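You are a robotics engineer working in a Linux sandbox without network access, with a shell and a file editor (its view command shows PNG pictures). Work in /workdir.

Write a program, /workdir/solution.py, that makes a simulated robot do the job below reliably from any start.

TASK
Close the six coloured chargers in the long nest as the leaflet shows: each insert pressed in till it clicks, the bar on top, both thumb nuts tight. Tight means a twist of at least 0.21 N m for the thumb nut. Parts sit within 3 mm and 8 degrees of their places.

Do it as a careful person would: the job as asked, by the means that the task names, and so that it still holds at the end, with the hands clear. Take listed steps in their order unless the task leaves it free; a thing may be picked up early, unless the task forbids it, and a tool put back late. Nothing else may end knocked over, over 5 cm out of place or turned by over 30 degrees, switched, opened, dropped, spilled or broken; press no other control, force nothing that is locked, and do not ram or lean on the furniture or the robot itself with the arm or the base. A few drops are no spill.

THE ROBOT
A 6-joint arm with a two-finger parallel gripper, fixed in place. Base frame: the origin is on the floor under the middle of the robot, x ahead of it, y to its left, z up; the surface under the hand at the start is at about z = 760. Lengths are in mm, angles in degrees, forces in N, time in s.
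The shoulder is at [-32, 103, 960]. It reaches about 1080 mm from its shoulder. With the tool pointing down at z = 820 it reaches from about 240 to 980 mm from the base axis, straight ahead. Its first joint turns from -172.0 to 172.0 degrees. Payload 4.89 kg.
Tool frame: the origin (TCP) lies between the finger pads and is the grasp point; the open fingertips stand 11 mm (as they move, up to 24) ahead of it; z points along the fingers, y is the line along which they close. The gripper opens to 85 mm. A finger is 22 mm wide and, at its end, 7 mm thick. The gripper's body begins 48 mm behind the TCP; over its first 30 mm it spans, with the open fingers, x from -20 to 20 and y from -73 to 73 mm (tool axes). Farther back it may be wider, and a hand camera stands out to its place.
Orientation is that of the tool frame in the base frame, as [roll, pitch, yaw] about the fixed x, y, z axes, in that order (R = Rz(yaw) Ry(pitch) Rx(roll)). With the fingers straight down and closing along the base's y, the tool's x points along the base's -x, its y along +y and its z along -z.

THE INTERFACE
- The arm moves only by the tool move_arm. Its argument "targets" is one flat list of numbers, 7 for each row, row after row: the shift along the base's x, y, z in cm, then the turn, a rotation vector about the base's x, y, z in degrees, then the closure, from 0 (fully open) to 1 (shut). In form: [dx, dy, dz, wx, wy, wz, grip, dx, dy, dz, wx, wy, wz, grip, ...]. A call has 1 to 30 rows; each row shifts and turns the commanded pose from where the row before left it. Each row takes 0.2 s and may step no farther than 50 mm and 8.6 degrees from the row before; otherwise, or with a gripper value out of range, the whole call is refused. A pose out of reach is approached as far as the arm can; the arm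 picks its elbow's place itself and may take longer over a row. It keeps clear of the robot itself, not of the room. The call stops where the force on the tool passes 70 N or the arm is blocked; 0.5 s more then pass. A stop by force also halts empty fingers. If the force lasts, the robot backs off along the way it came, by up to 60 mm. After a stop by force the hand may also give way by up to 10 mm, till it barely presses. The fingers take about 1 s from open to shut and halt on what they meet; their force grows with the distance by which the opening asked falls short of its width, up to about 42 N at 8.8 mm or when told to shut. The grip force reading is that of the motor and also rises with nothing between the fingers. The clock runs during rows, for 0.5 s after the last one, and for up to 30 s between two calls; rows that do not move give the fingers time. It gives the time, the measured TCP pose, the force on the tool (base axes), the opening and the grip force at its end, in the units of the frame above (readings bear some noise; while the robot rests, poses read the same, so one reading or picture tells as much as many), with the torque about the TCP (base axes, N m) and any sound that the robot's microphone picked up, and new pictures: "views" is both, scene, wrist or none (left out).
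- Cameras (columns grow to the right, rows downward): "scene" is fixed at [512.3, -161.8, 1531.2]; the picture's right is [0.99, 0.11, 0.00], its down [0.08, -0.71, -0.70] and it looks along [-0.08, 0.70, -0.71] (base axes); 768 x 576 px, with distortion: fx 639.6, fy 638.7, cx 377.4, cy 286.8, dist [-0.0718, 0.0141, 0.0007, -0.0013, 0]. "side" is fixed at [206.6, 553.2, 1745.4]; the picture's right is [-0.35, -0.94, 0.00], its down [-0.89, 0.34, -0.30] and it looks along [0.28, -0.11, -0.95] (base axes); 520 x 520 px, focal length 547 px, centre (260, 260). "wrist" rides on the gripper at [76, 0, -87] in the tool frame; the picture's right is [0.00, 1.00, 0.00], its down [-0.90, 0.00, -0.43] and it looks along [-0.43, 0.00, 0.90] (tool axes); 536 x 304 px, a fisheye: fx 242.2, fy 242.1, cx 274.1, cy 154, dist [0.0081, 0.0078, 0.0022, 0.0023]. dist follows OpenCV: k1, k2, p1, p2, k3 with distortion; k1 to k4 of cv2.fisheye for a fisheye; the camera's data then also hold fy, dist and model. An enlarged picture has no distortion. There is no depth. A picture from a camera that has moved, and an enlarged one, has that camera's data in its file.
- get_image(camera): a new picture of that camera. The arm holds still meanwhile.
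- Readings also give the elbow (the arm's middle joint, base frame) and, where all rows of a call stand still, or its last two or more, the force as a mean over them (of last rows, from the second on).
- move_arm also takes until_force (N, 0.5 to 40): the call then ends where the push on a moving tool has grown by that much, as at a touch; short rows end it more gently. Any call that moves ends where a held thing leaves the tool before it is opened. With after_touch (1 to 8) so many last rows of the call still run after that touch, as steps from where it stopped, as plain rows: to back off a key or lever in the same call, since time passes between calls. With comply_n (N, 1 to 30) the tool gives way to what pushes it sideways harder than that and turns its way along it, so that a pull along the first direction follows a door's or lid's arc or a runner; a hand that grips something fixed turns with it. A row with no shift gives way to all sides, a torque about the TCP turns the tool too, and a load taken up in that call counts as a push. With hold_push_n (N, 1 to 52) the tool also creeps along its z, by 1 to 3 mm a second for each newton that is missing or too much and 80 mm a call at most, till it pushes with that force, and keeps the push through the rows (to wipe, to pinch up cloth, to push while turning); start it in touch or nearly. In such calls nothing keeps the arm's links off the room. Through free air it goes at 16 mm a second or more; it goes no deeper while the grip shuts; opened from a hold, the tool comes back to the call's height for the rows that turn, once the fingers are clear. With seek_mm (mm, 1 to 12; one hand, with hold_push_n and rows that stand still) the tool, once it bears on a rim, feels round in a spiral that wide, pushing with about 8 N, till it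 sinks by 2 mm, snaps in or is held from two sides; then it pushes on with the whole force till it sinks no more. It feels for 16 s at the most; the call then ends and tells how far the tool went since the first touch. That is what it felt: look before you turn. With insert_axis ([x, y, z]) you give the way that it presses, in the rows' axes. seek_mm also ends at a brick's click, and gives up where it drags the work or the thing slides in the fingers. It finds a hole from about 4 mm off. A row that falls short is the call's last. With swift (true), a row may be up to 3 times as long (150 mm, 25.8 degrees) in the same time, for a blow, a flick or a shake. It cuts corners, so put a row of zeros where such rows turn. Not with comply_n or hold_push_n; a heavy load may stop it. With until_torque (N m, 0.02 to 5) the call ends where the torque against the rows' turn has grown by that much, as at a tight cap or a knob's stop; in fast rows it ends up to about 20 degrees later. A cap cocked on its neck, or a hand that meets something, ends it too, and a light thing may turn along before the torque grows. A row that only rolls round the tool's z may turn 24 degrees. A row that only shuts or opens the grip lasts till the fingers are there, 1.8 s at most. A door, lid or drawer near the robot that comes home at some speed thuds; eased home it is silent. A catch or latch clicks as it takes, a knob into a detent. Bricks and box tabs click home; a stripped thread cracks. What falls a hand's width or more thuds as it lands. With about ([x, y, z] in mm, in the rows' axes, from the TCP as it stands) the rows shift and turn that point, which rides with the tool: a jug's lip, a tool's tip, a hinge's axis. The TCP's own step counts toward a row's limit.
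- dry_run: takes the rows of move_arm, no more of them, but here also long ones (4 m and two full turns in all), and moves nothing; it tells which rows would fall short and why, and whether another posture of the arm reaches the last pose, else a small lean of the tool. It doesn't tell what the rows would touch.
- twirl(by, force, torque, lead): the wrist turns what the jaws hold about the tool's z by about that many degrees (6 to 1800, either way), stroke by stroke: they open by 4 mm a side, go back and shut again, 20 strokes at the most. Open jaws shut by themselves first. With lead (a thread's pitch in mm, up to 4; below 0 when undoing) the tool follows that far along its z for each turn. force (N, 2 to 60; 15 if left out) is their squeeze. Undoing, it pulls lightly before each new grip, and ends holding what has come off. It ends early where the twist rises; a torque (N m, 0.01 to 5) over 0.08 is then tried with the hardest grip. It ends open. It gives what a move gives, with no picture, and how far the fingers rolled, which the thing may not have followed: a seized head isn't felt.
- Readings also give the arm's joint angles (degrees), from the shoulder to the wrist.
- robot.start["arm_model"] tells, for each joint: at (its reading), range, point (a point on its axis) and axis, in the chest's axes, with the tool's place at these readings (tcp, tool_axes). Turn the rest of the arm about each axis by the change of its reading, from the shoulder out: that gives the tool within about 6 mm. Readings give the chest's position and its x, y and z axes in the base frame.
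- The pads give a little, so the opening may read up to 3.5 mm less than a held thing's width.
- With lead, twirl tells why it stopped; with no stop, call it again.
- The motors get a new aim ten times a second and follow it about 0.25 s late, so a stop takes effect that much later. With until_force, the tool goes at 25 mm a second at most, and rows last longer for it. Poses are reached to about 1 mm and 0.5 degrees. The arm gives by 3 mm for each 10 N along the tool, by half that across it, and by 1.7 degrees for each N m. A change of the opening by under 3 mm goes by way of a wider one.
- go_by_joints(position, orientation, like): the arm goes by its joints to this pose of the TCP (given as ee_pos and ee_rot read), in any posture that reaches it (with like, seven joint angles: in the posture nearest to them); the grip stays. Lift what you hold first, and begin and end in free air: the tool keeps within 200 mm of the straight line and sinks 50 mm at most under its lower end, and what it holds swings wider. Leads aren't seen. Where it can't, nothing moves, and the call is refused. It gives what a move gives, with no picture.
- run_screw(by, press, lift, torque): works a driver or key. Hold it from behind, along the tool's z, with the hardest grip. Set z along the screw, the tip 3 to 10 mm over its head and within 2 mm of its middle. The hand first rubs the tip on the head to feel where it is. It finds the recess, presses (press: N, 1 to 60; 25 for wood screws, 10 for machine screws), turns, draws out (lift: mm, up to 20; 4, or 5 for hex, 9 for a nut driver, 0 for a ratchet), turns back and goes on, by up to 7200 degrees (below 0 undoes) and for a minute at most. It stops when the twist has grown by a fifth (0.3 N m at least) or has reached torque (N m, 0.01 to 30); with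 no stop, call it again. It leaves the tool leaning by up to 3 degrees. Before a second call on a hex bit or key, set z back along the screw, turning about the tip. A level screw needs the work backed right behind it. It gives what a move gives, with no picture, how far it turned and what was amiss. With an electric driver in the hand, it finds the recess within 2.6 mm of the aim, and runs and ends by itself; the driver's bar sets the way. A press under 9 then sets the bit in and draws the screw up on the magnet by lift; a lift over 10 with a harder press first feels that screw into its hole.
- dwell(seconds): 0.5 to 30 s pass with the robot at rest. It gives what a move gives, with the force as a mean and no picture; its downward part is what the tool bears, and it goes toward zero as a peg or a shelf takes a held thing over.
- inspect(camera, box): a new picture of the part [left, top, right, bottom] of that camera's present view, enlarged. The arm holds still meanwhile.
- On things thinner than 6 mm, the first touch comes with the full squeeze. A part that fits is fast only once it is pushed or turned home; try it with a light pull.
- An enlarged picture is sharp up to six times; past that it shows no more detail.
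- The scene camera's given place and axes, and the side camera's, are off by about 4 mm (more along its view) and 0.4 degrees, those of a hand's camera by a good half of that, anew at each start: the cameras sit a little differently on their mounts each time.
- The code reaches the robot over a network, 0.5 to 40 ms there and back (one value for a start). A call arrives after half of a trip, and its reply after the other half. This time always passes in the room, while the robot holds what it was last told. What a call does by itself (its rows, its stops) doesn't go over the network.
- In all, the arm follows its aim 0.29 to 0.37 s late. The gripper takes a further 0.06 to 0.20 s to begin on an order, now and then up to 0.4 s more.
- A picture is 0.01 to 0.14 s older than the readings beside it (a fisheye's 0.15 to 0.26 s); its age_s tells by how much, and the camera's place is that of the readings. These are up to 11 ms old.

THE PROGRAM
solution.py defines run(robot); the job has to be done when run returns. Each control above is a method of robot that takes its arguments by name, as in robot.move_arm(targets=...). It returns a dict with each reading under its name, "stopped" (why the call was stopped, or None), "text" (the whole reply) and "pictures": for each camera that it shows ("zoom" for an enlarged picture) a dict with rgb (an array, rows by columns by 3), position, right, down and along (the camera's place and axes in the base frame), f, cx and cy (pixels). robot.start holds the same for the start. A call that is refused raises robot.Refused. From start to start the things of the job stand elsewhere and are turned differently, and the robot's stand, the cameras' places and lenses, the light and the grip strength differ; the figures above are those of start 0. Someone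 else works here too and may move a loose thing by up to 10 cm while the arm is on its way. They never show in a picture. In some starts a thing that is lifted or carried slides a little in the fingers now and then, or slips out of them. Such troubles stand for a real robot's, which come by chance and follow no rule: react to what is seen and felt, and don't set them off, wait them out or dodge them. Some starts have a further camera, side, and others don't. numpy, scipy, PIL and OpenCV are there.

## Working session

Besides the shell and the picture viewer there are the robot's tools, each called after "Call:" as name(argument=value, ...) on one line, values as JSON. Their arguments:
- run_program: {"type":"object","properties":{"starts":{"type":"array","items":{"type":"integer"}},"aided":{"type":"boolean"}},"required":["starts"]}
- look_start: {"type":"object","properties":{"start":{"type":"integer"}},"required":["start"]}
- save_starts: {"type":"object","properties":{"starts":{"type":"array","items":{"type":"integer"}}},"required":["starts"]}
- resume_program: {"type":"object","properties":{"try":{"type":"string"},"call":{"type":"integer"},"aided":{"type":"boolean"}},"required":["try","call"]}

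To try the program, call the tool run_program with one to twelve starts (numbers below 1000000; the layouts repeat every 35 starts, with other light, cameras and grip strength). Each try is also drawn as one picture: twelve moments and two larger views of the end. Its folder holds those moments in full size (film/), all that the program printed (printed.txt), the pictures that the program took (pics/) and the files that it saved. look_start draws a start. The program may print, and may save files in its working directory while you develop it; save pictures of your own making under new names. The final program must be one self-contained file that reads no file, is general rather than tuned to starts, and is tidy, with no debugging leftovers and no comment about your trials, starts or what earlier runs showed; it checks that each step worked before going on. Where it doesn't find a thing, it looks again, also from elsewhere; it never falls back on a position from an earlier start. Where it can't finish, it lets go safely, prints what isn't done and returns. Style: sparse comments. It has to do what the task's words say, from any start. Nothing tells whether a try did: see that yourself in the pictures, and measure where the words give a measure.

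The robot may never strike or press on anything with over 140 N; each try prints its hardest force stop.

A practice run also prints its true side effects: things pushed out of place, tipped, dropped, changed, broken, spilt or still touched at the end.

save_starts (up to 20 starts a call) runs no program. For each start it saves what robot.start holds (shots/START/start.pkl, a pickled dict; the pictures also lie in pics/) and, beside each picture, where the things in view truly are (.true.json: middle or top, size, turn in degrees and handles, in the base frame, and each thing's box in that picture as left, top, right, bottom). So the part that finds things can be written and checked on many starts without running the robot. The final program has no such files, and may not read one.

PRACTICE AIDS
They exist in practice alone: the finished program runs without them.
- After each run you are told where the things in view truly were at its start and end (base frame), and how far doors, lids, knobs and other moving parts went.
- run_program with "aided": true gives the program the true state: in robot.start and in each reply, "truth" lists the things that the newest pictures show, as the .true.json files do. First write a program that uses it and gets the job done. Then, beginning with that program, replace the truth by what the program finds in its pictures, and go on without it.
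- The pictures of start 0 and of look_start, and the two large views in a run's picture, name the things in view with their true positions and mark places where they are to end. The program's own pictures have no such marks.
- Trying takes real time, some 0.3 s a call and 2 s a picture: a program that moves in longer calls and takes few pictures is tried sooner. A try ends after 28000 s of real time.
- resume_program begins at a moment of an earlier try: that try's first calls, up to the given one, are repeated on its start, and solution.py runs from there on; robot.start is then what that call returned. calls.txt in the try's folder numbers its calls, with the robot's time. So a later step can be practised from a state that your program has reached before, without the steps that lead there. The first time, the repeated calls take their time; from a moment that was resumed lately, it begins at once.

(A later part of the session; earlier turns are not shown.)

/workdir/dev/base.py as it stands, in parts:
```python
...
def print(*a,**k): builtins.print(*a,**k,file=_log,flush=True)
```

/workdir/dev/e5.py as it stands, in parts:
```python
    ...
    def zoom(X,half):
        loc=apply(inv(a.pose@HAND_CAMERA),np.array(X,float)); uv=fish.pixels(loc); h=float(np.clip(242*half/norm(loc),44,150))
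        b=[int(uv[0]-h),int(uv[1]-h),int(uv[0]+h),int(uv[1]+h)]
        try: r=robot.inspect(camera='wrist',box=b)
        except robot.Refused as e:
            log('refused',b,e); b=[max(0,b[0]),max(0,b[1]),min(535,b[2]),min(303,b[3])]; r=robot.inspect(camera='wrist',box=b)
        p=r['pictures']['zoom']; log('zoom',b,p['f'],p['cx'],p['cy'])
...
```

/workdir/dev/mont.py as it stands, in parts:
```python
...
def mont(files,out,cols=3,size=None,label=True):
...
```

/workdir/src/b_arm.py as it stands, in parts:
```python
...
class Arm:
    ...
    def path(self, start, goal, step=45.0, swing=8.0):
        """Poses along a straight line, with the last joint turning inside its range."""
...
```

```bash
cd /workdir; cat dev/devhead.py dev/e5.py dev/e6.py dev/e7.py dev/vis0.py dev/mont.py /tmp/t.py
```

```text
import builtins, pickle, time, json
np.set_printoptions(suppress=True,linewidth=170,precision=2)
_log=open('log.txt','w') if __name__!='offline' else None
def log(*a,**k): builtins.print(*a,**k,file=_log,flush=True)
def show(a,tag=''):
    r=a.reply
    log(tag,'t',r['time'],r['ee_pos'],r['ee_rot'],'F',r['contact_force'],'w',r['width'],r['finger_force'],'stop:',(r['stopped'] or '')[:70],r.get('heard',''))
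def cam_zoom(robot,X,half,cam='scene'):
    sc=robot.start['pictures'].get(cam) or robot.get_image(camera=cam)['pictures'][cam]
    uv=View(sc,Mount()).project(np.array(X,float)); h=half*sc['f']/((np.array(X)-sc['position'])@sc['along']); H,W=sc['rgb'].shape[:2]
    return robot.inspect(camera=cam,box=[int(max(0,uv[0]-h*W/H)),int(max(0,uv[1]-h)),int(min(W,uv[0]+h*W/H)),int(min(H,uv[1]+h))])
def tr(r,name,near):
    T=[t for t in r.get('truth',[]) if name in t['name']]
    if not T: return None
    t=min(T,key=lambda t:np.linalg.norm(np.array(t['centre'])-near)); return t['name'],t['centre'],t['yaw'],t['tilt'],t['foot_top_z']
def run(robot):
    t0=time.time()
    a=Arm(robot); log(a.upper,a.fore,a.offset,a.knuckle,a.hand,a.posture(a.pose),robot.start['joint angles'])
    fish=View(robot.start['pictures']['wrist'],Mount())
    T=robot.start['truth']
    sc=robot.start['pictures']['scene']; A=sc['position']+sc['along']*(BENCH-sc['position'][2])/sc['along'][2]
    log('aim',A)
    def zoom(X,half):
        loc=apply(inv(a.pose@HAND_CAMERA),np.array(X,float)); uv=fish.pixels(loc); h=float(np.clip(242*half/norm(loc),44,150))
        b=[int(uv[0]-h),int(uv[1]-h),int(uv[0]+h),int(uv[1]+h)]
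        try: r=robot.inspect(camera='wrist',box=b)
        except robot.Refused as e:
            log('refused',b,e); b=[max(0,b[0]),max(0,b[1]),min(535,b[2]),min(303,b[3])]; r=robot.inspect(camera='wrist',box=b)
        p=r['pictures']['zoom']; log('zoom',b,p['f'],p['cx'],p['cy'])
    def station(cam,X):
        for back in np.arange(0,400,20):
            c=cam-back*unit((cam-a.base)*[1,1,0])
            g=grid(np.arange(-180,180,15),np.arange(-40,26,5))
            R=rot('z',g[:,0])@TOOL_DOWN@rot('y',g[:,1]); P=R.copy(); P[:,:3,3]=c-R[:,:3,:3]@place(HAND_CAMERA)
            loc=np.einsum('nij,j->ni',inv(P@HAND_CAMERA),np.r_[X,1])[:,:3]; uv=fish.pixels(loc)
            ok=a.reaches(P,8)&(np.abs(uv[:,0]-274)<50)&(np.abs(uv[:,1]-100)<25)
            cost=np.abs(a.posture(P)[1]-a.posture(a.aim)[1])/2+np.abs(g[:,1])+np.abs(uv[:,1]-100)+1e6*~ok
            if ok.any():
                a.move(P[cost.argmin()],rest=2); show(a,'station %d'%back); log(a.posture(a.pose),a.reply['joint angles']); return
    out=unit((A-a.base)*[1,1,0]); side=np.cross(UP,out)
    station(A-out*60+UP*450,A); robot.get_image(camera='wrist'); zoom(A,330)
    bar=[t for t in T if 'bar' in t['name']]; C=np.r_[np.array(bar[0]['centre'][:2])-np.array([1,1])*.707*65,BENCH]
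    out=unit([1,1,0]); side=np.cross(UP,out)
    for s,o in ((1,-170),(1,70),(-1,70),(-1,-170)):
        X=C+out*o+side*s*130
        station(X+UP*420,X)
        right=axis(a.pose,'y')*[1,1,0]
        for k in (-1,1): zoom(X+right*k*130,175)
    log('real',time.time()-t0,t0)
def run(robot):
    a=Arm(robot); V=[]
    def snap(X,name,half=60):
        r=cam_zoom(robot,X,half); log('   ',tr(r,name,np.array(X)))
    def hand(): robot.inspect(camera='wrist',box=[274-55,185-55,274+55,185+55])
    sc=robot.start['pictures']['scene']
    X=np.array([470,330,960.])
    for roll,ws in ((0,(85,45,20)),(90,(45,))):
        T=frame(X); T[:3,:3]=np.stack([sc['along'],np.cross(sc['down'],sc['along']),sc['down']],1); u,_,vt=np.linalg.svd(T[:3,:3]); T[:3,:3]=u@vt
        T=T@rot('z',roll); log(a.reaches(T),a.posture(T)); a.move(T,rest=2)
        for w in ws:
            a.grip(w); r=cam_zoom(robot,apply(T,np.array([0,0,-55.])),105); V.append((r['pictures']['zoom'],a.pose.copy(),a.opening))
    pickle.dump(V,open('grip.pkl','wb'))
    N=flat(338.0,482.45,802,-25.62); up=lambda T,h:shift(z=h)@T
    def put(T,h,open_to):
        a.move(up(T,h+35),up(T,h)); a.settle(up(T,h)); a.move(up(a.aim,-h-8),step=4,until_force=6); show(a,'touch'); a.grip(open_to)
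    def press(k):
        P=N@flat((k-2.5)*38,0,26+24,90)@TOOL_DOWN
        a.move(up(a.aim,40),up(P,15)); a.grip(0); a.move(up(P,-5),step=3,until_force=15); show(a,'press'); a.move(up(P,50)); snap(place(P)-[0,0,30],'insert')
    for k,c,flip in ((0,(482.3,548.6),0),(1,(547.4,483.6),180),(2,(515.1,516),0)):
        G=flat(*c,822+24-13,45)@TOOL_DOWN
        a.move(up(G,70)); a.grip(32); a.move(G); a.grip(0); a.move(up(G,70))
        put(N@flat((k-2.5)*38,0,23+11,90+flip)@TOOL_DOWN,36,27); a.move(up(a.aim,70))
    for k,c,flip in ((1,(561.6,562.9),0),(2,(626.6,497.9),180)):
        G=flat(*c,809+24-6,45)@TOOL_DOWN
        a.move(up(G,80)); a.grip(30); a.move(G); a.grip(0); a.move(up(G,80))
        put(N@flat((k-2.5)*38,0,26+18,90+flip)@TOOL_DOWN,40,24); press(k)
    # lying insert: frame at the cap's top, z out of the cap, y to the yellow side
    I=flat(595,343,767.2,-142)@rot('x',87)@shift(z=19.5)
    I=flat(595,343,767.2,38)@rot('x',87)@shift(z=19.5)
    log(I)
    tilt=52
    # tool z leans toward the insert's bottom, camera on the upper side
    z=np.array([0,-np.cos(np.radians(tilt)),-np.sin(np.radians(tilt))]); x=np.array([0,np.sin(np.radians(tilt)),-np.cos(np.radians(tilt))])
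    g=np.eye(4); g[:3,:3]=np.stack([x,np.cross(z,x),z],1); g[:3,3]=np.array([0,0,-1.5])-z*(23-4)+x*3.5
    G=I@g; corner=apply(G,np.array([-11,0,23.])); log('corner',corner,a.reaches(G),a.posture(G))
    a.move(up(G,110)); a.grip(52); a.move(up(G,30)); a.settle(up(G,30)); a.move(G,step=5,until_force=8); show(a,'down'); snap(place(I),'insert'); a.grip(0); show(a,'grip'); snap(place(I),'insert')
    a.move(up(G,110),rest=2); hand(); snap(place(I)+[0,0,110],'insert')
    P=N@flat(-95,0,26,90)@g; log(a.reaches(P),a.posture(P))
    a.move(up(P,90)); a.move(up(P,42),rest=2); hand(); show(a,'over'); snap(place(N@shift(-95,0,50)),'insert')
    a.settle(up(P,42)); a.move(P,step=3,until_force=5); show(a,'touch'); snap(place(N@shift(-95,0,30)),'insert'); a.grip(46); a.move(up(a.aim,50)); snap(place(N@shift(-95,0,30)),'insert')
    press(0)
    for yaw in (-45,135):
        L=flat(612.4,418.6,805,yaw)@TOOL_DOWN@rot('y',-30)@HAND_CAMERA; L[:3,3]=np.array([612.4,418.6,805])-axis(L,'z')*200
        a.move(up(a.aim,60),L@inv(HAND_CAMERA),rest=2); robot.inspect(camera='wrist',box=[274-45,154-45,274+45,154+45])
def run(robot):
    a=Arm(robot)
    N=flat(338.0,482.45,802,-25.62); up=lambda T,h:shift(z=h)@T
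    def snap(X,name,half=60):
        r=cam_zoom(robot,X,half); log('   ',tr(r,name,np.array(X)),tr(r,'casing',np.array(X)))
    a.closure=.6
    G=flat(561.6,562.9,809+24-6,45)@TOOL_DOWN
    a.move(up(a.aim,30),up(G,80)); a.grip(30); a.move(G); a.settle(G); a.grip(0); a.move(up(G,80))
    for k,c in ((0,(252.6,523.6)),(1,(286.9,506.5))):
        C=flat(*c,802+26+18,64.38)
        a.move(up(C@TOOL_DOWN,60))
        for u,v,yaw in ((0,0,0),(0,1,0),(0,-1,0),(0,0,0),(1,0,0),(-1,0,0),(0,0,0),(2,0,0),(-2,0,0),(0,2,0),(0,-2,0),(0,0,4),(0,0,0)):
            P=C@flat(u,v,0,yaw)@TOOL_DOWN
            a.move(up(P,41)); a.settle(up(P,41),.3); s=a.move(up(a.aim,-18),step=3,until_force=4)
            log(k,(u,v,yaw),'at',apply(inv(C),place(a.pose)),turn_of(inv(P)@a.pose),'STOP' if s else 'in',a.reply['contact_force'])
            if (u,v,yaw)==(0,0,0): snap(place(C)-[0,0,10],'insert',40)
            a.move(shift(z=887-a.aim[2,3])@a.aim)
import numpy as np, cv2, pickle
from scipy.spatial.transform import Rotation as Rot
from scipy.optimize import least_squares
from scipy.ndimage import gaussian_filter1d
def Rz(a): return Rot.from_euler('z',a,degrees=True).as_matrix()
def rv(w): return Rot.from_rotvec(w,degrees=True).as_matrix()
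class View:
    def __init__(s,pic):
        s.pic=pic; s.rgb=pic['rgb'].astype(np.float32); s.P=np.array(pic['position'],float)
        A=np.array([pic['right'],pic['down'],pic['along']],float).T; u,_,vt=np.linalg.svd(A); s.A=u@vt
        s.f=pic['f']; s.c=np.array([pic['cx'],pic['cy']])
    def proj(s,X,m=np.zeros(7)):
        q=(np.asarray(X)-s.P-s.A@m[:3])@(s.A@rv(m[3:6]))
        return q[...,:2]/q[...,2:]*s.f*(1+m[6]/100)+s.c+(m[7:9] if len(m)>7 else 0)
    def ray(s,uv,m=np.zeros(7)):
        d=np.r_[(np.array(uv)-s.c)/s.f,1]; return s.P+s.A@m[:3], s.A@rv(m[3:6])@d
    def on(s,uv,z,m=np.zeros(7)):
        o,d=s.ray(uv,m); return o+d*(z-o[2])/d[2]
def stadium(L,W,n=48):
    a=(L-W)/2; r=W/2; per=4*a+2*np.pi*r; P=[];N=[]
    for t in (np.arange(n)+.5)/n*per:
        sg=1
        if t>=per/2: t-=per/2; sg=-1
        if t<2*a: p=np.array([a-t,r]); nn=np.array([0,1.])
        else:
            th=np.pi/2+(t-2*a)/r; nn=np.array([np.cos(th),np.sin(th)]); p=np.array([-a,0])+r*nn
        P.append([*(sg*p),0]); N.append([*(sg*nn),0])
    return np.array(P),np.array(N)
def edges(v,X,N,T,reach,m,sign=0,img=None):
    uv=v.proj(X,m); t=v.proj(X+.1*T,m)-uv; n=t[:,::-1]*[1,-1]; n/=np.linalg.norm(n,axis=1)[:,None]
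    n*=np.sign(np.sum(n*(v.proj(X+.1*N,m)-uv),1))[:,None]
    s=np.arange(-reach,reach+.1,.5); G=(uv[:,None]+s[None,:,None]*n[:,None]).astype(np.float32)
    img=v.rgb.mean(2) if img is None else img
    pr=cv2.remap(img,G[...,0],G[...,1],cv2.INTER_LINEAR,borderMode=cv2.BORDER_REPLICATE)
    g=gaussian_filter1d(pr,1.5,axis=1,order=1,mode='nearest'); g=np.abs(g) if np.all(sign==0) else g*sign
    k=np.clip(g.argmax(1),1,len(s)-2); i=np.arange(len(k)); a,b,c=g[i,k-1],g[i,k],g[i,k+1]
    off=s[k]+.5*np.clip((a-c)/(2*(a-2*b+c)-1e-9),-1,1)
    ok=(b>2)&(uv>5).all(1)&(uv<530).all(1)
    return uv+off[:,None]*n,n,ok
import sys, cv2, numpy as np, glob
def mont(files,out,cols=3,size=None,label=True):
    ims=[cv2.imread(f) if isinstance(f,str) else f for f in files]
    if size: ims=[cv2.resize(i,None,fx=size/max(i.shape[:2]),fy=size/max(i.shape[:2]),interpolation=cv2.INTER_AREA if size<max(i.shape[:2]) else cv2.INTER_CUBIC) for i in ims]
    h=max(i.shape[0] for i in ims); w=max(i.shape[1] for i in ims)
    cols=min(cols,len(ims)); rows=-(-len(ims)//cols)
    M=np.zeros((rows*h,cols*w,3),np.uint8)
    for k,i in enumerate(ims):
        y,x=k//cols*h,k%cols*w
        M[y:y+i.shape[0],x:x+i.shape[1]]=i
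        if label and isinstance(files[k],str): cv2.putText(M,files[k].split('/')[-1][:-4],(x+3,y+14),0,0.5,(0,255,255),1)
    cv2.imwrite(out,M)
if __name__=='__main__':
    d=sys.argv[1]; cols=int(sys.argv[2]); size=int(sys.argv[3])
    fs=[]
    for n in sys.argv[4:]:
        if '-' in n:
            a,b=map(int,n.split('-'))
            for i in range(a,b+1): fs+=sorted(glob.glob(f'{d}/pics/{i:03d}_*.png'))
        else: fs+=sorted(glob.glob(f'{d}/pics/{int(n):03d}_*.png'))
    mont(fs,'/tmp/v.png',cols,size or None)
import json, glob, numpy as np
def truth(s):
    T={}
    for f in glob.glob(f'shots/{s}/pics/*.true.json'):
        for t in json.load(open(f))['things']:
            T[(t['name'],tuple(t['centre']))]=t
    return list(T.values())
if __name__=='__main__':
  for s in range(20):
    T=truth(s)
    o=[]
    for t in T:
        if 'casing' in t['name'] and t['centre'][2]==793: continue
        if 'insert' in t['name'] and t['centre'][2]==789: continue
        o.append('%s(%d,%d,%d|%d,%d)'%(t['name'].split()[1][:3],*t['centre'],t['yaw'],t['tilt']))
    print(s,len(T),' '.join(o))
```

View /workdir/start0/pics/000_scene.png

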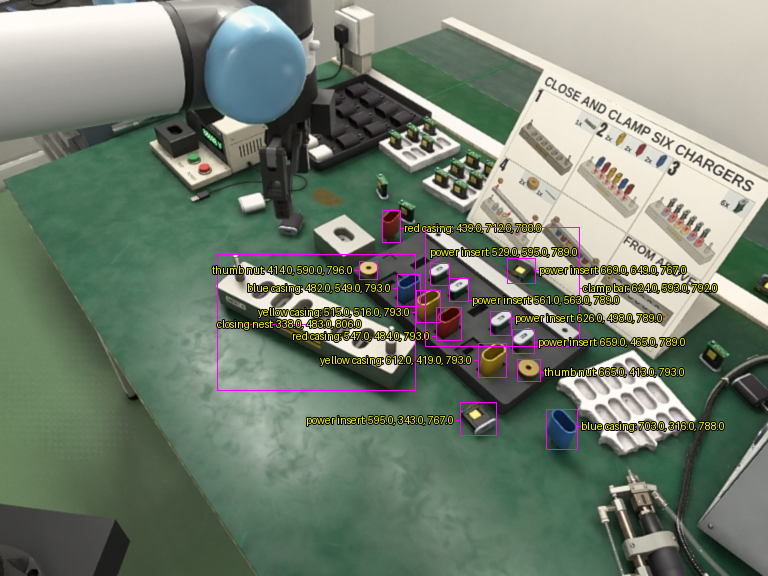

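```bash
cd /workdir; python3 /tmp/t.py; ls runs/007_start1/pics; python3 dev/mont.py runs/007_start1 4 400 1-40; cat runs/007_start1/calls.txt | cut -c1-150
```

```text
0 16 nes(338,483,806|-26,0) cas(703,316,788|126,0) cas(439,712,788|-119,0) bar(624,593,792|-45,0) ins(669,649,767|144,87) ins(595,343,767|38,87) nut(414,590,796|100,0) nut(665,413,793|-45,0)
1 16 nes(492,376,806|138,0) cas(451,700,788|59,0) cas(696,292,788|103,0) bar(660,582,794|137,0) ins(479,462,767|-42,87) nut(444,634,793|-45,0) nut(665,413,793|-45,0)
2 16 nes(554,357,806|116,0) bar(695,593,792|-45,0) ins(707,655,779|-77,8) ins(459,559,767|24,87) ins(618,734,779|-37,19) ins(773,308,767|-159,87) ins(433,509,767|29,87) nut(515,634,793|-45,0) nut(773,453,796|134,0)
3 16 nes(426,535,806|136,0) cas(544,786,788|35,0) cas(532,560,788|-57,0) cas(688,361,788|-111,0) cas(595,513,788|136,0) bar(695,664,792|-45,0) ins(630,437,767|152,87) ins(662,787,779|120,8) ins(796,651,779|116,8) nut(515,704,793|-45,0) nut(735,484,793|-45,0)
4 16 nes(527,472,806|-33,0) cas(728,420,788|-65,0) bar(695,664,792|-45,0) ins(650,777,778|-24,26) ins(714,723,767|-148,87) ins(538,807,767|67,87) ins(836,599,779|124,8) nut(515,704,793|-45,0) nut(742,553,796|117,0)
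5 16 nes(489,420,806|-47,0) cas(671,702,788|-42,0) bar(649,621,792|-44,0) ins(706,642,767|135,87) ins(781,585,779|77,8) ins(672,366,767|112,87) nut(468,659,793|-44,0) nut(440,616,796|-17,0)
6 16 nes(561,189,806|113,0) bar(766,381,792|-45,0) ins(529,441,767|136,87) ins(794,435,767|-32,87) ins(798,119,767|-176,87) nut(623,433,796|-69,0) nut(806,201,793|-45,0)
7 16 nes(418,546,806|-46,0) cas(593,384,788|26,0) bar(601,768,794|127,0) nut(444,775,793|-45,0) nut(664,555,793|-45,0)
8 16 nes(414,468,806|-47,0) cas(448,563,788|-31,0) cas(584,428,788|158,0) cas(614,364,788|69,0) bar(624,664,792|-45,0) ins(455,770,767|148,87) ins(408,599,767|58,87) ins(507,480,767|-116,87) ins(681,684,779|72,8) nut(424,685,796|170,0) nut(665,484,793|-45,0)
9 16 nes(484,415,806|-39,0) cas(698,303,788|-64,0) bar(659,629,792|-45,0) ins(512,757,767|-51,87) ins(618,409,767|-135,87) ins(476,545,779|143,8) nut(479,669,793|-45,0) nut(700,449,793|-45,0)
10 16 nes(479,439,806|-37,0) cas(643,310,788|95,0) cas(732,243,788|-125,0) cas(509,721,788|33,0) bar(695,593,792|-45,0) ins(678,711,767|171,87) ins(774,595,767|124,87) nut(515,634,793|-45,0) nut(735,413,793|-45,0)
11 16 nes(554,255,806|-63,0) cas(805,490,788|154,0) cas(483,664,788|-36,0) bar(695,523,792|-45,0) ins(734,573,767|124,87) nut(515,563,793|-45,0) nut(735,342,793|-45,0)
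12 16 nes(479,441,806|-51,0) bar(730,558,792|-45,0) ins(568,683,767|116,87) ins(653,342,773|-50,87) ins(795,556,779|134,8) ins(664,302,767|167,87) ins(772,320,767|56,87) nut(550,598,793|-45,0) nut(771,378,793|-45,0)
13 16 nes(452,377,806|-55,0) cas(689,310,788|-159,0) cas(368,573,788|53,0) cas(545,416,788|-52,0) bar(624,593,792|-45,0) ins(444,711,767|-110,87) ins(707,606,767|146,87) ins(617,689,767|-47,87) ins(664,635,767|-57,87) nut(444,634,793|-45,0) nut(665,413,793|-45,0)
14 16 nes(397,414,806|-51,0) cas(392,545,788|112,0) cas(592,371,788|135,0) bar(660,558,792|-45,0) ins(501,675,767|139,87) ins(668,628,767|-41,87) ins(712,575,779|12,15) nut(479,598,793|-45,0) nut(705,401,796|-93,0)
15 16 nes(588,445,806|-50,0) cas(670,498,788|150,0) cas(528,820,770|-117,90) cas(727,424,788|121,0) bar(730,699,792|-45,0) ins(556,571,767|132,87) ins(747,761,767|-154,87) nut(550,740,793|-45,0) nut(798,543,796|28,0)
16 16 nes(456,546,806|-34,0) cas(558,733,788|30,0) cas(638,326,788|63,0) cas(763,385,788|-180,0) bar(730,629,792|-45,0) ins(845,591,767|49,87) ins(628,410,767|-123,87) ins(583,370,767|-55,87) nut(537,653,796|15,0) nut(786,456,796|-62,0)
17 16 nes(612,347,806|156,0) cas(789,353,788|-90,0) cas(472,521,788|55,0) cas(534,774,788|101,0) bar(730,629,792|-45,0) ins(715,709,779|136,8) ins(779,673,767|132,87) nut(550,669,793|-45,0) nut(805,483,796|69,0)
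18 16 nes(643,416,806|-40,0) cas(854,645,788|99,0) bar(801,629,792|-45,0) ins(586,755,767|100,87) ins(609,573,779|125,8) ins(818,361,767|-99,87) nut(621,669,793|-45,0) nut(827,426,796|-132,0)
19 16 nes(424,471,806|139,0) cas(729,303,788|-142,0) bar(659,629,792|-45,0) ins(458,753,767|64,87) ins(672,681,779|-46,8) nut(479,669,793|-45,0) nut(700,449,793|-45,0)
000_scene.json
000_scene.png
000_side.json
000_side.png
000_wrist.json
000_wrist.png
002_wrist.json
002_wrist.png
003_zoom.json
003_zoom.png
005_zoom.json
005_zoom.png
006_zoom.json
006_zoom.png
009_zoom.json
009_zoom.png
010_zoom.json
010_zoom.png
012_zoom.json
012_zoom.png
013_zoom.json
013_zoom.png
015_zoom.json
015_zoom.png
016_zoom.json
016_zoom.png
1 3.0 s move_arm
2 3.0 s get_image
3 3.0 s inspect
4 4.7 s move_arm
5 4.7 s inspect
6 4.8 s inspect
7 6.8 s move_arm
8 6.8 s inspect
9 6.9 s inspect
10 9.2 s move_arm
11 9.2 s inspect
12 9.2 s inspect
13 11.5 s move_arm
14 11.5 s inspect
15 11.5 s inspect
```

View /tmp/v.png

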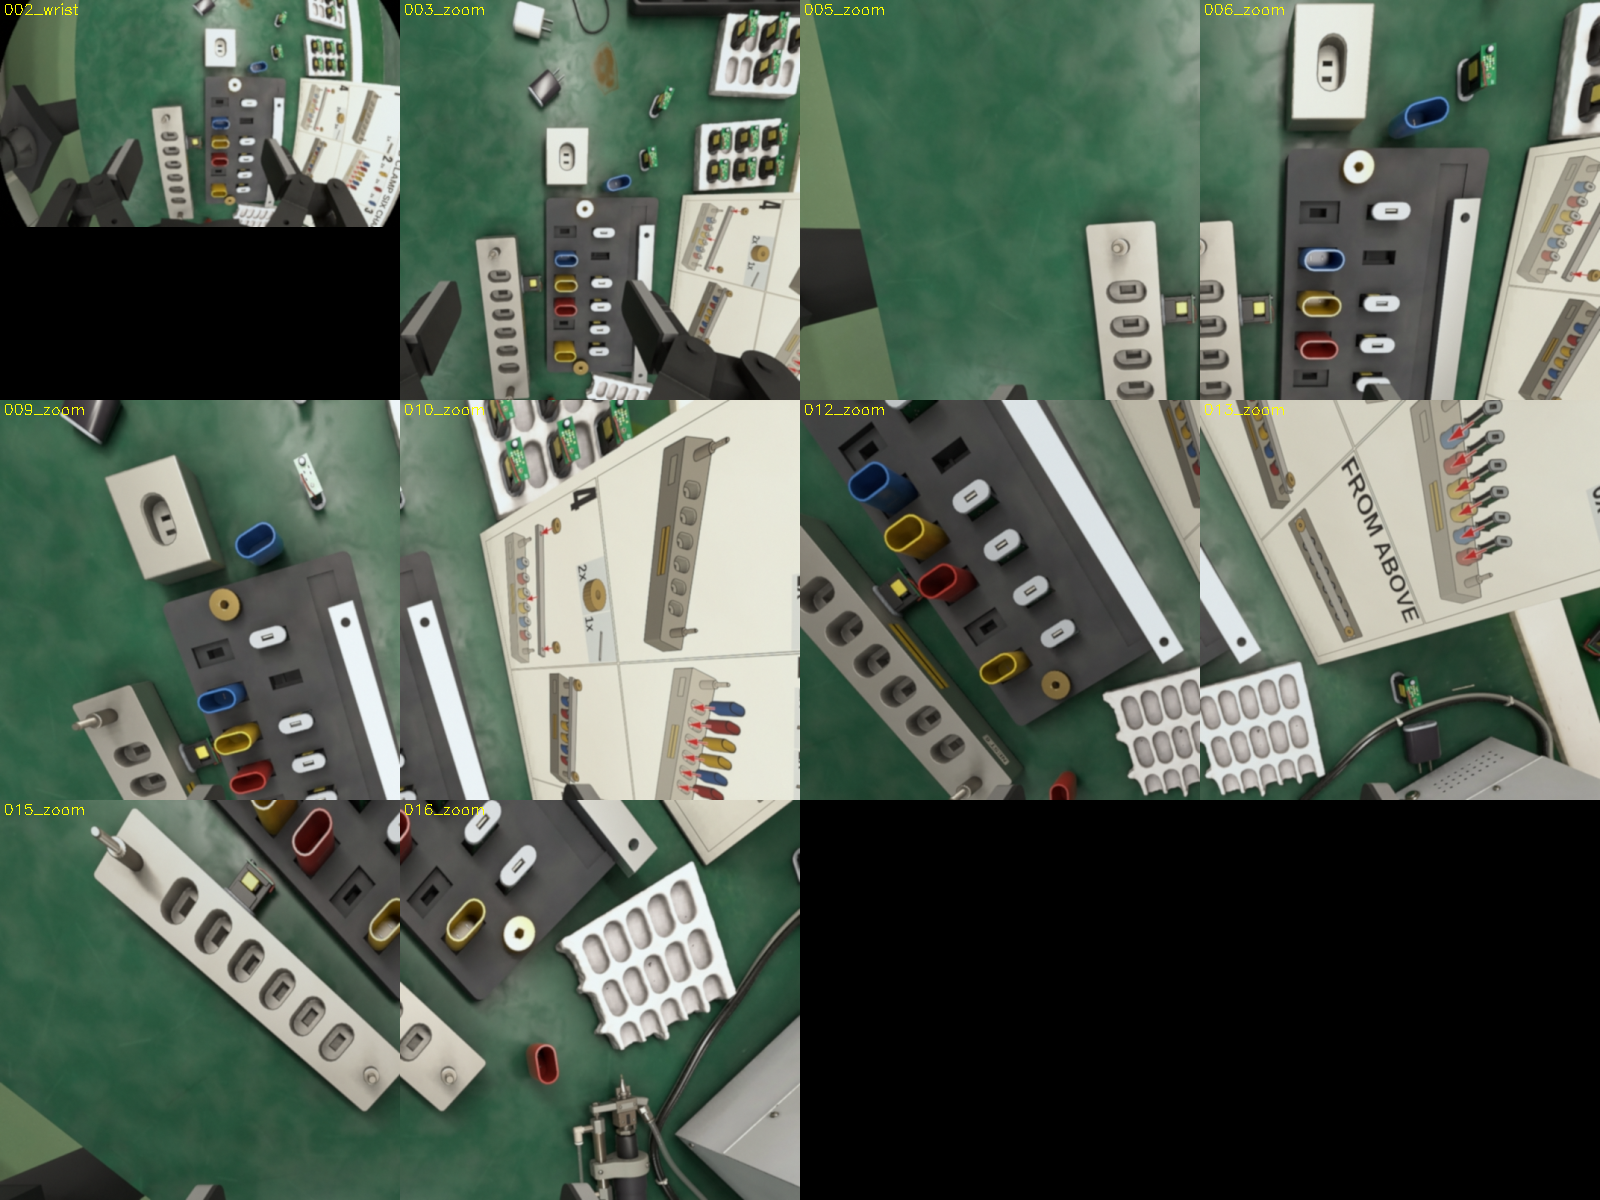

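```bash
cd /workdir; ls runs/003_start0/pics/*zoom.png runs/004_start0/pics/*zoom.png | wc -l; python3 - <<'E'
import glob,sys
sys.path.insert(0,'dev')
from mont import mont
fs=sorted(glob.glob('runs/003_start0/pics/*zoom.png'))
print([f[-12:] for f in fs])
mont(fs[:20]+['runs/005_start0/pics/008_zoom.png','runs/005_start0/pics/031_zoom.png','runs/006_start0/pics/015_zoom.png','runs/006_start0/pics/032_zoom.png'],'/tmp/v.png',6,300)
E
```

```text
50
['003_zoom.png', '006_zoom.png', '007_zoom.png', '011_zoom.png', '012_zoom.png', '015_zoom.png', '018_zoom.png', '020_zoom.png', '023_zoom.png', '025_zoom.png'][ WARN:0@0.162] global loadsave.cpp:275 findDecoder imread_('runs/006_start0/pics/015_zoom.png'): can't open/read file: check file path/integrity
Traceback (most recent call last):
  File "<stdin>", line 6, in <module>
  File "/workdir/dev/mont.py", line 4, in mont
    if size: ims=[cv2.resize(i,None,fx=size/max(i.shape[:2]),fy=size/max(i.shape[:2]),interpolation=cv2.INTER_AREA if size<max(i.shape[:2]) else cv2.INTER_CUBIC) for i in ims]
                                                ^^^^^^^
AttributeError: 'NoneType' object has no attribute 'shape'
```

View /tmp/v.png

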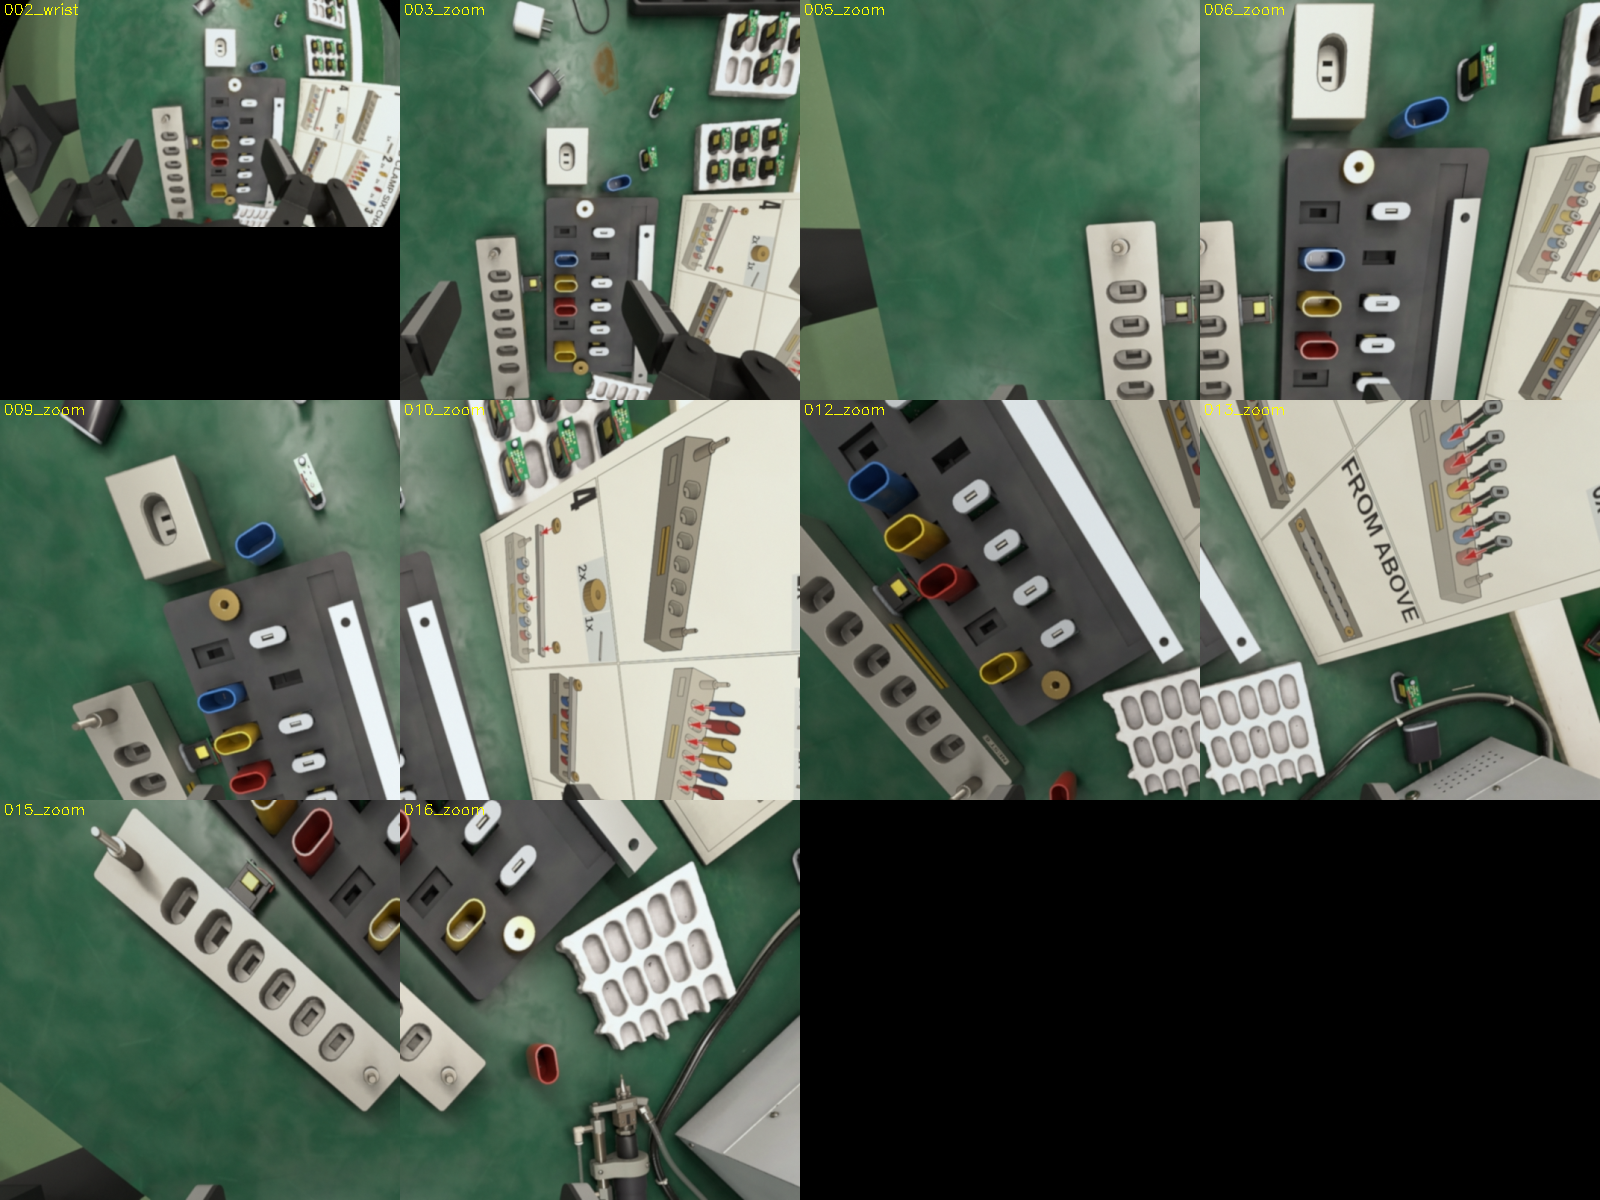

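```bash
cd /workdir; ls runs/004_start0/pics/*zoom.png | wc -l; ls runs/006_start0/pics/*.png runs/005_start0/pics/*.png | tr '\n' ' ' | sed 's#runs/##g;s#_start0/pics##g'; python3 - <<'E'
import glob,sys
sys.path.insert(0,'dev')
from mont import mont
fs=sorted(glob.glob('runs/004_start0/pics/*zoom.png'))
mont(fs,'/tmp/v.png',8,230)
E
```

```text
40
005/000_scene.png 005/000_side.png 005/000_wrist.png 005/008_zoom.png 005/014_zoom.png 005/018_zoom.png 005/031_zoom.png 005/039_zoom.png 005/042_zoom.png 005/045_zoom.png 005/067_zoom.png 005/080_zoom.png 005/090_zoom.png 005/093_zoom.png 005/103_zoom.png 005/111_zoom.png 005/114_zoom.png 005/117_zoom.png 005/141_zoom.png 006/000_scene.png 006/000_side.png 006/000_wrist.png 006/015_wrist.png 006/016_zoom.png 006/019_zoom.png 006/022_zoom.png 006/032_zoom.png 006/038_zoom.png 006/041_zoom.png 006/044_zoom.png 006/047_zoom.png 006/049_zoom.png 006/057_zoom.png 006/066_zoom.png 006/069_zoom.png 006/072_zoom.png 006/075_zoom.png 006/077_zoom.png 
```

View /tmp/v.png

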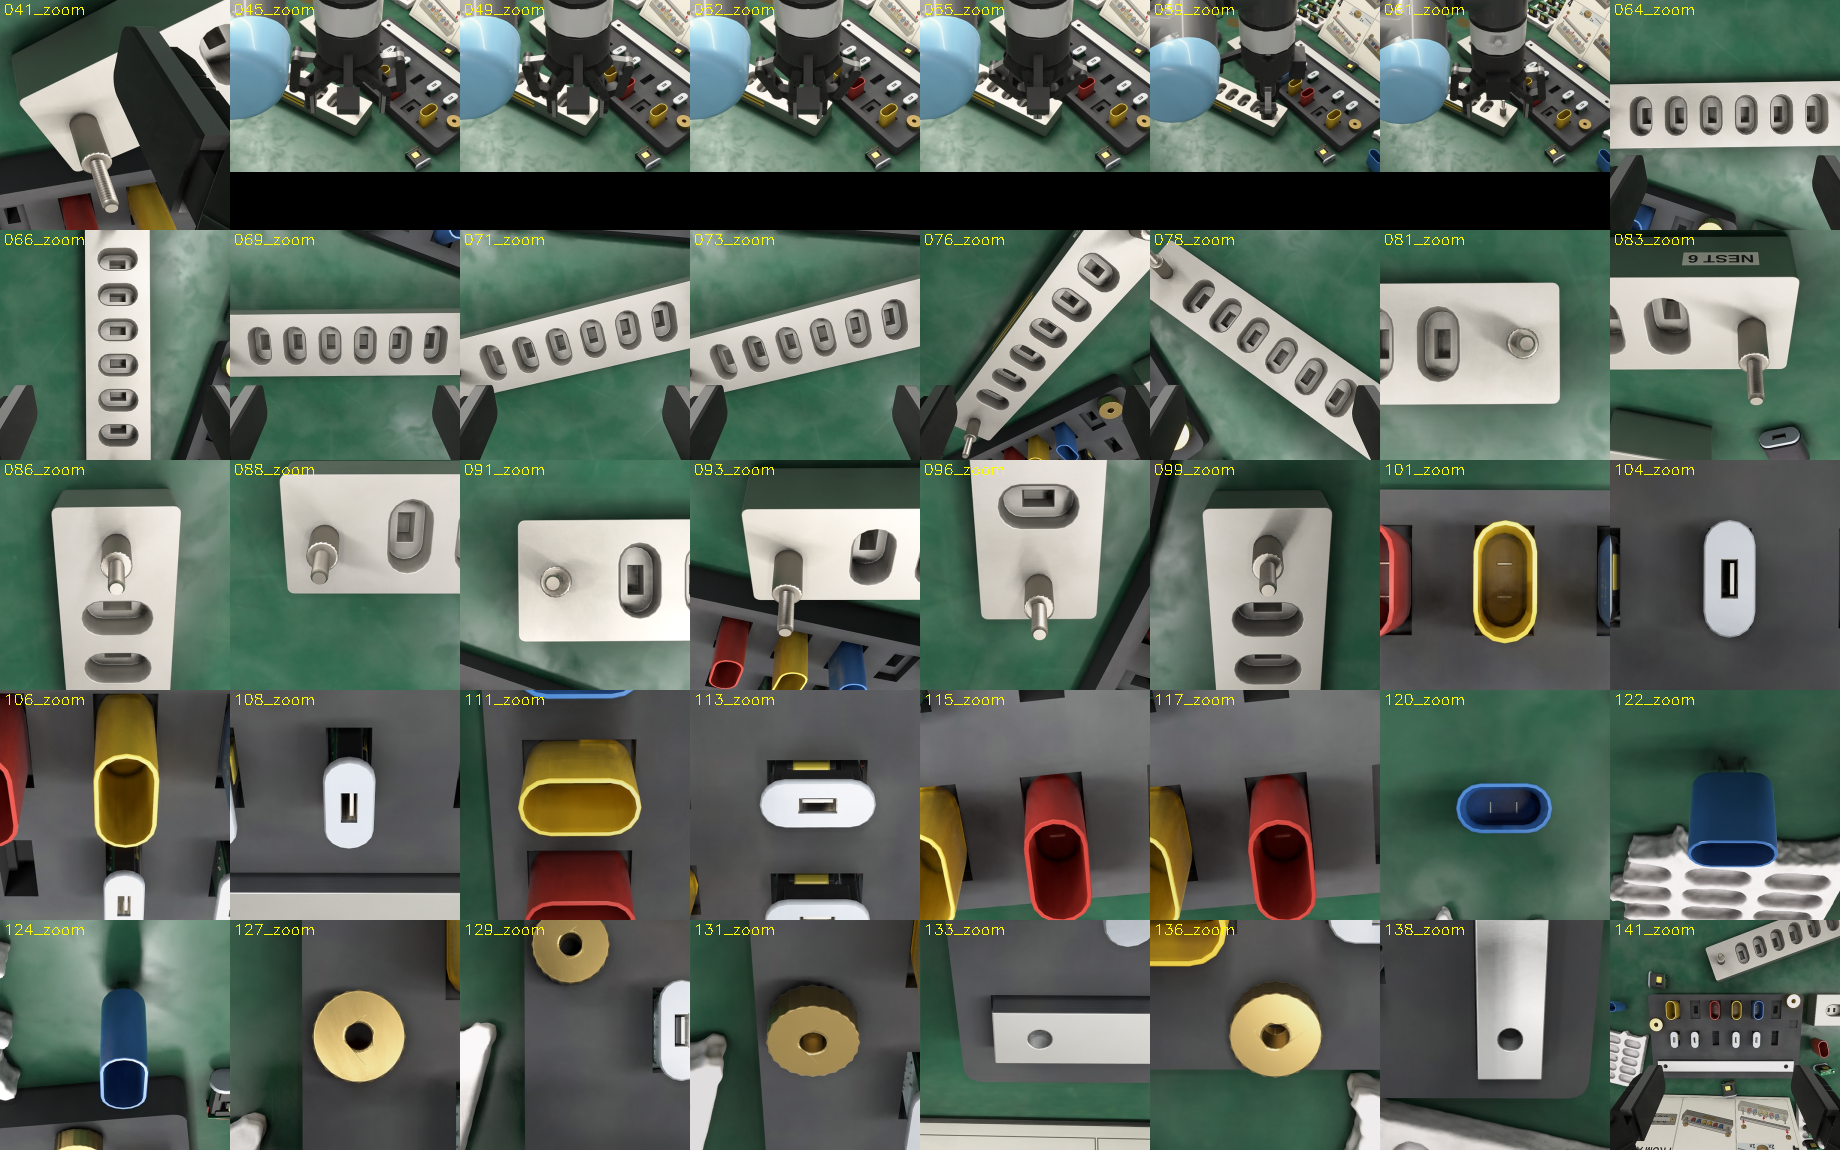

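```bash
cd /workdir; python3 - <<'E'
import glob,sys
sys.path.insert(0,'dev')
from mont import mont
fs=sorted(glob.glob('runs/003_start0/pics/*zoom.png'))[3:]
mont(fs+['runs/005_start0/pics/008_zoom.png','runs/005_start0/pics/031_zoom.png','runs/006_start0/pics/015_wrist.png','runs/006_start0/pics/016_zoom.png','runs/006_start0/pics/032_zoom.png'],'/tmp/v.png',4,420)
E
```

```text
(no output)
```

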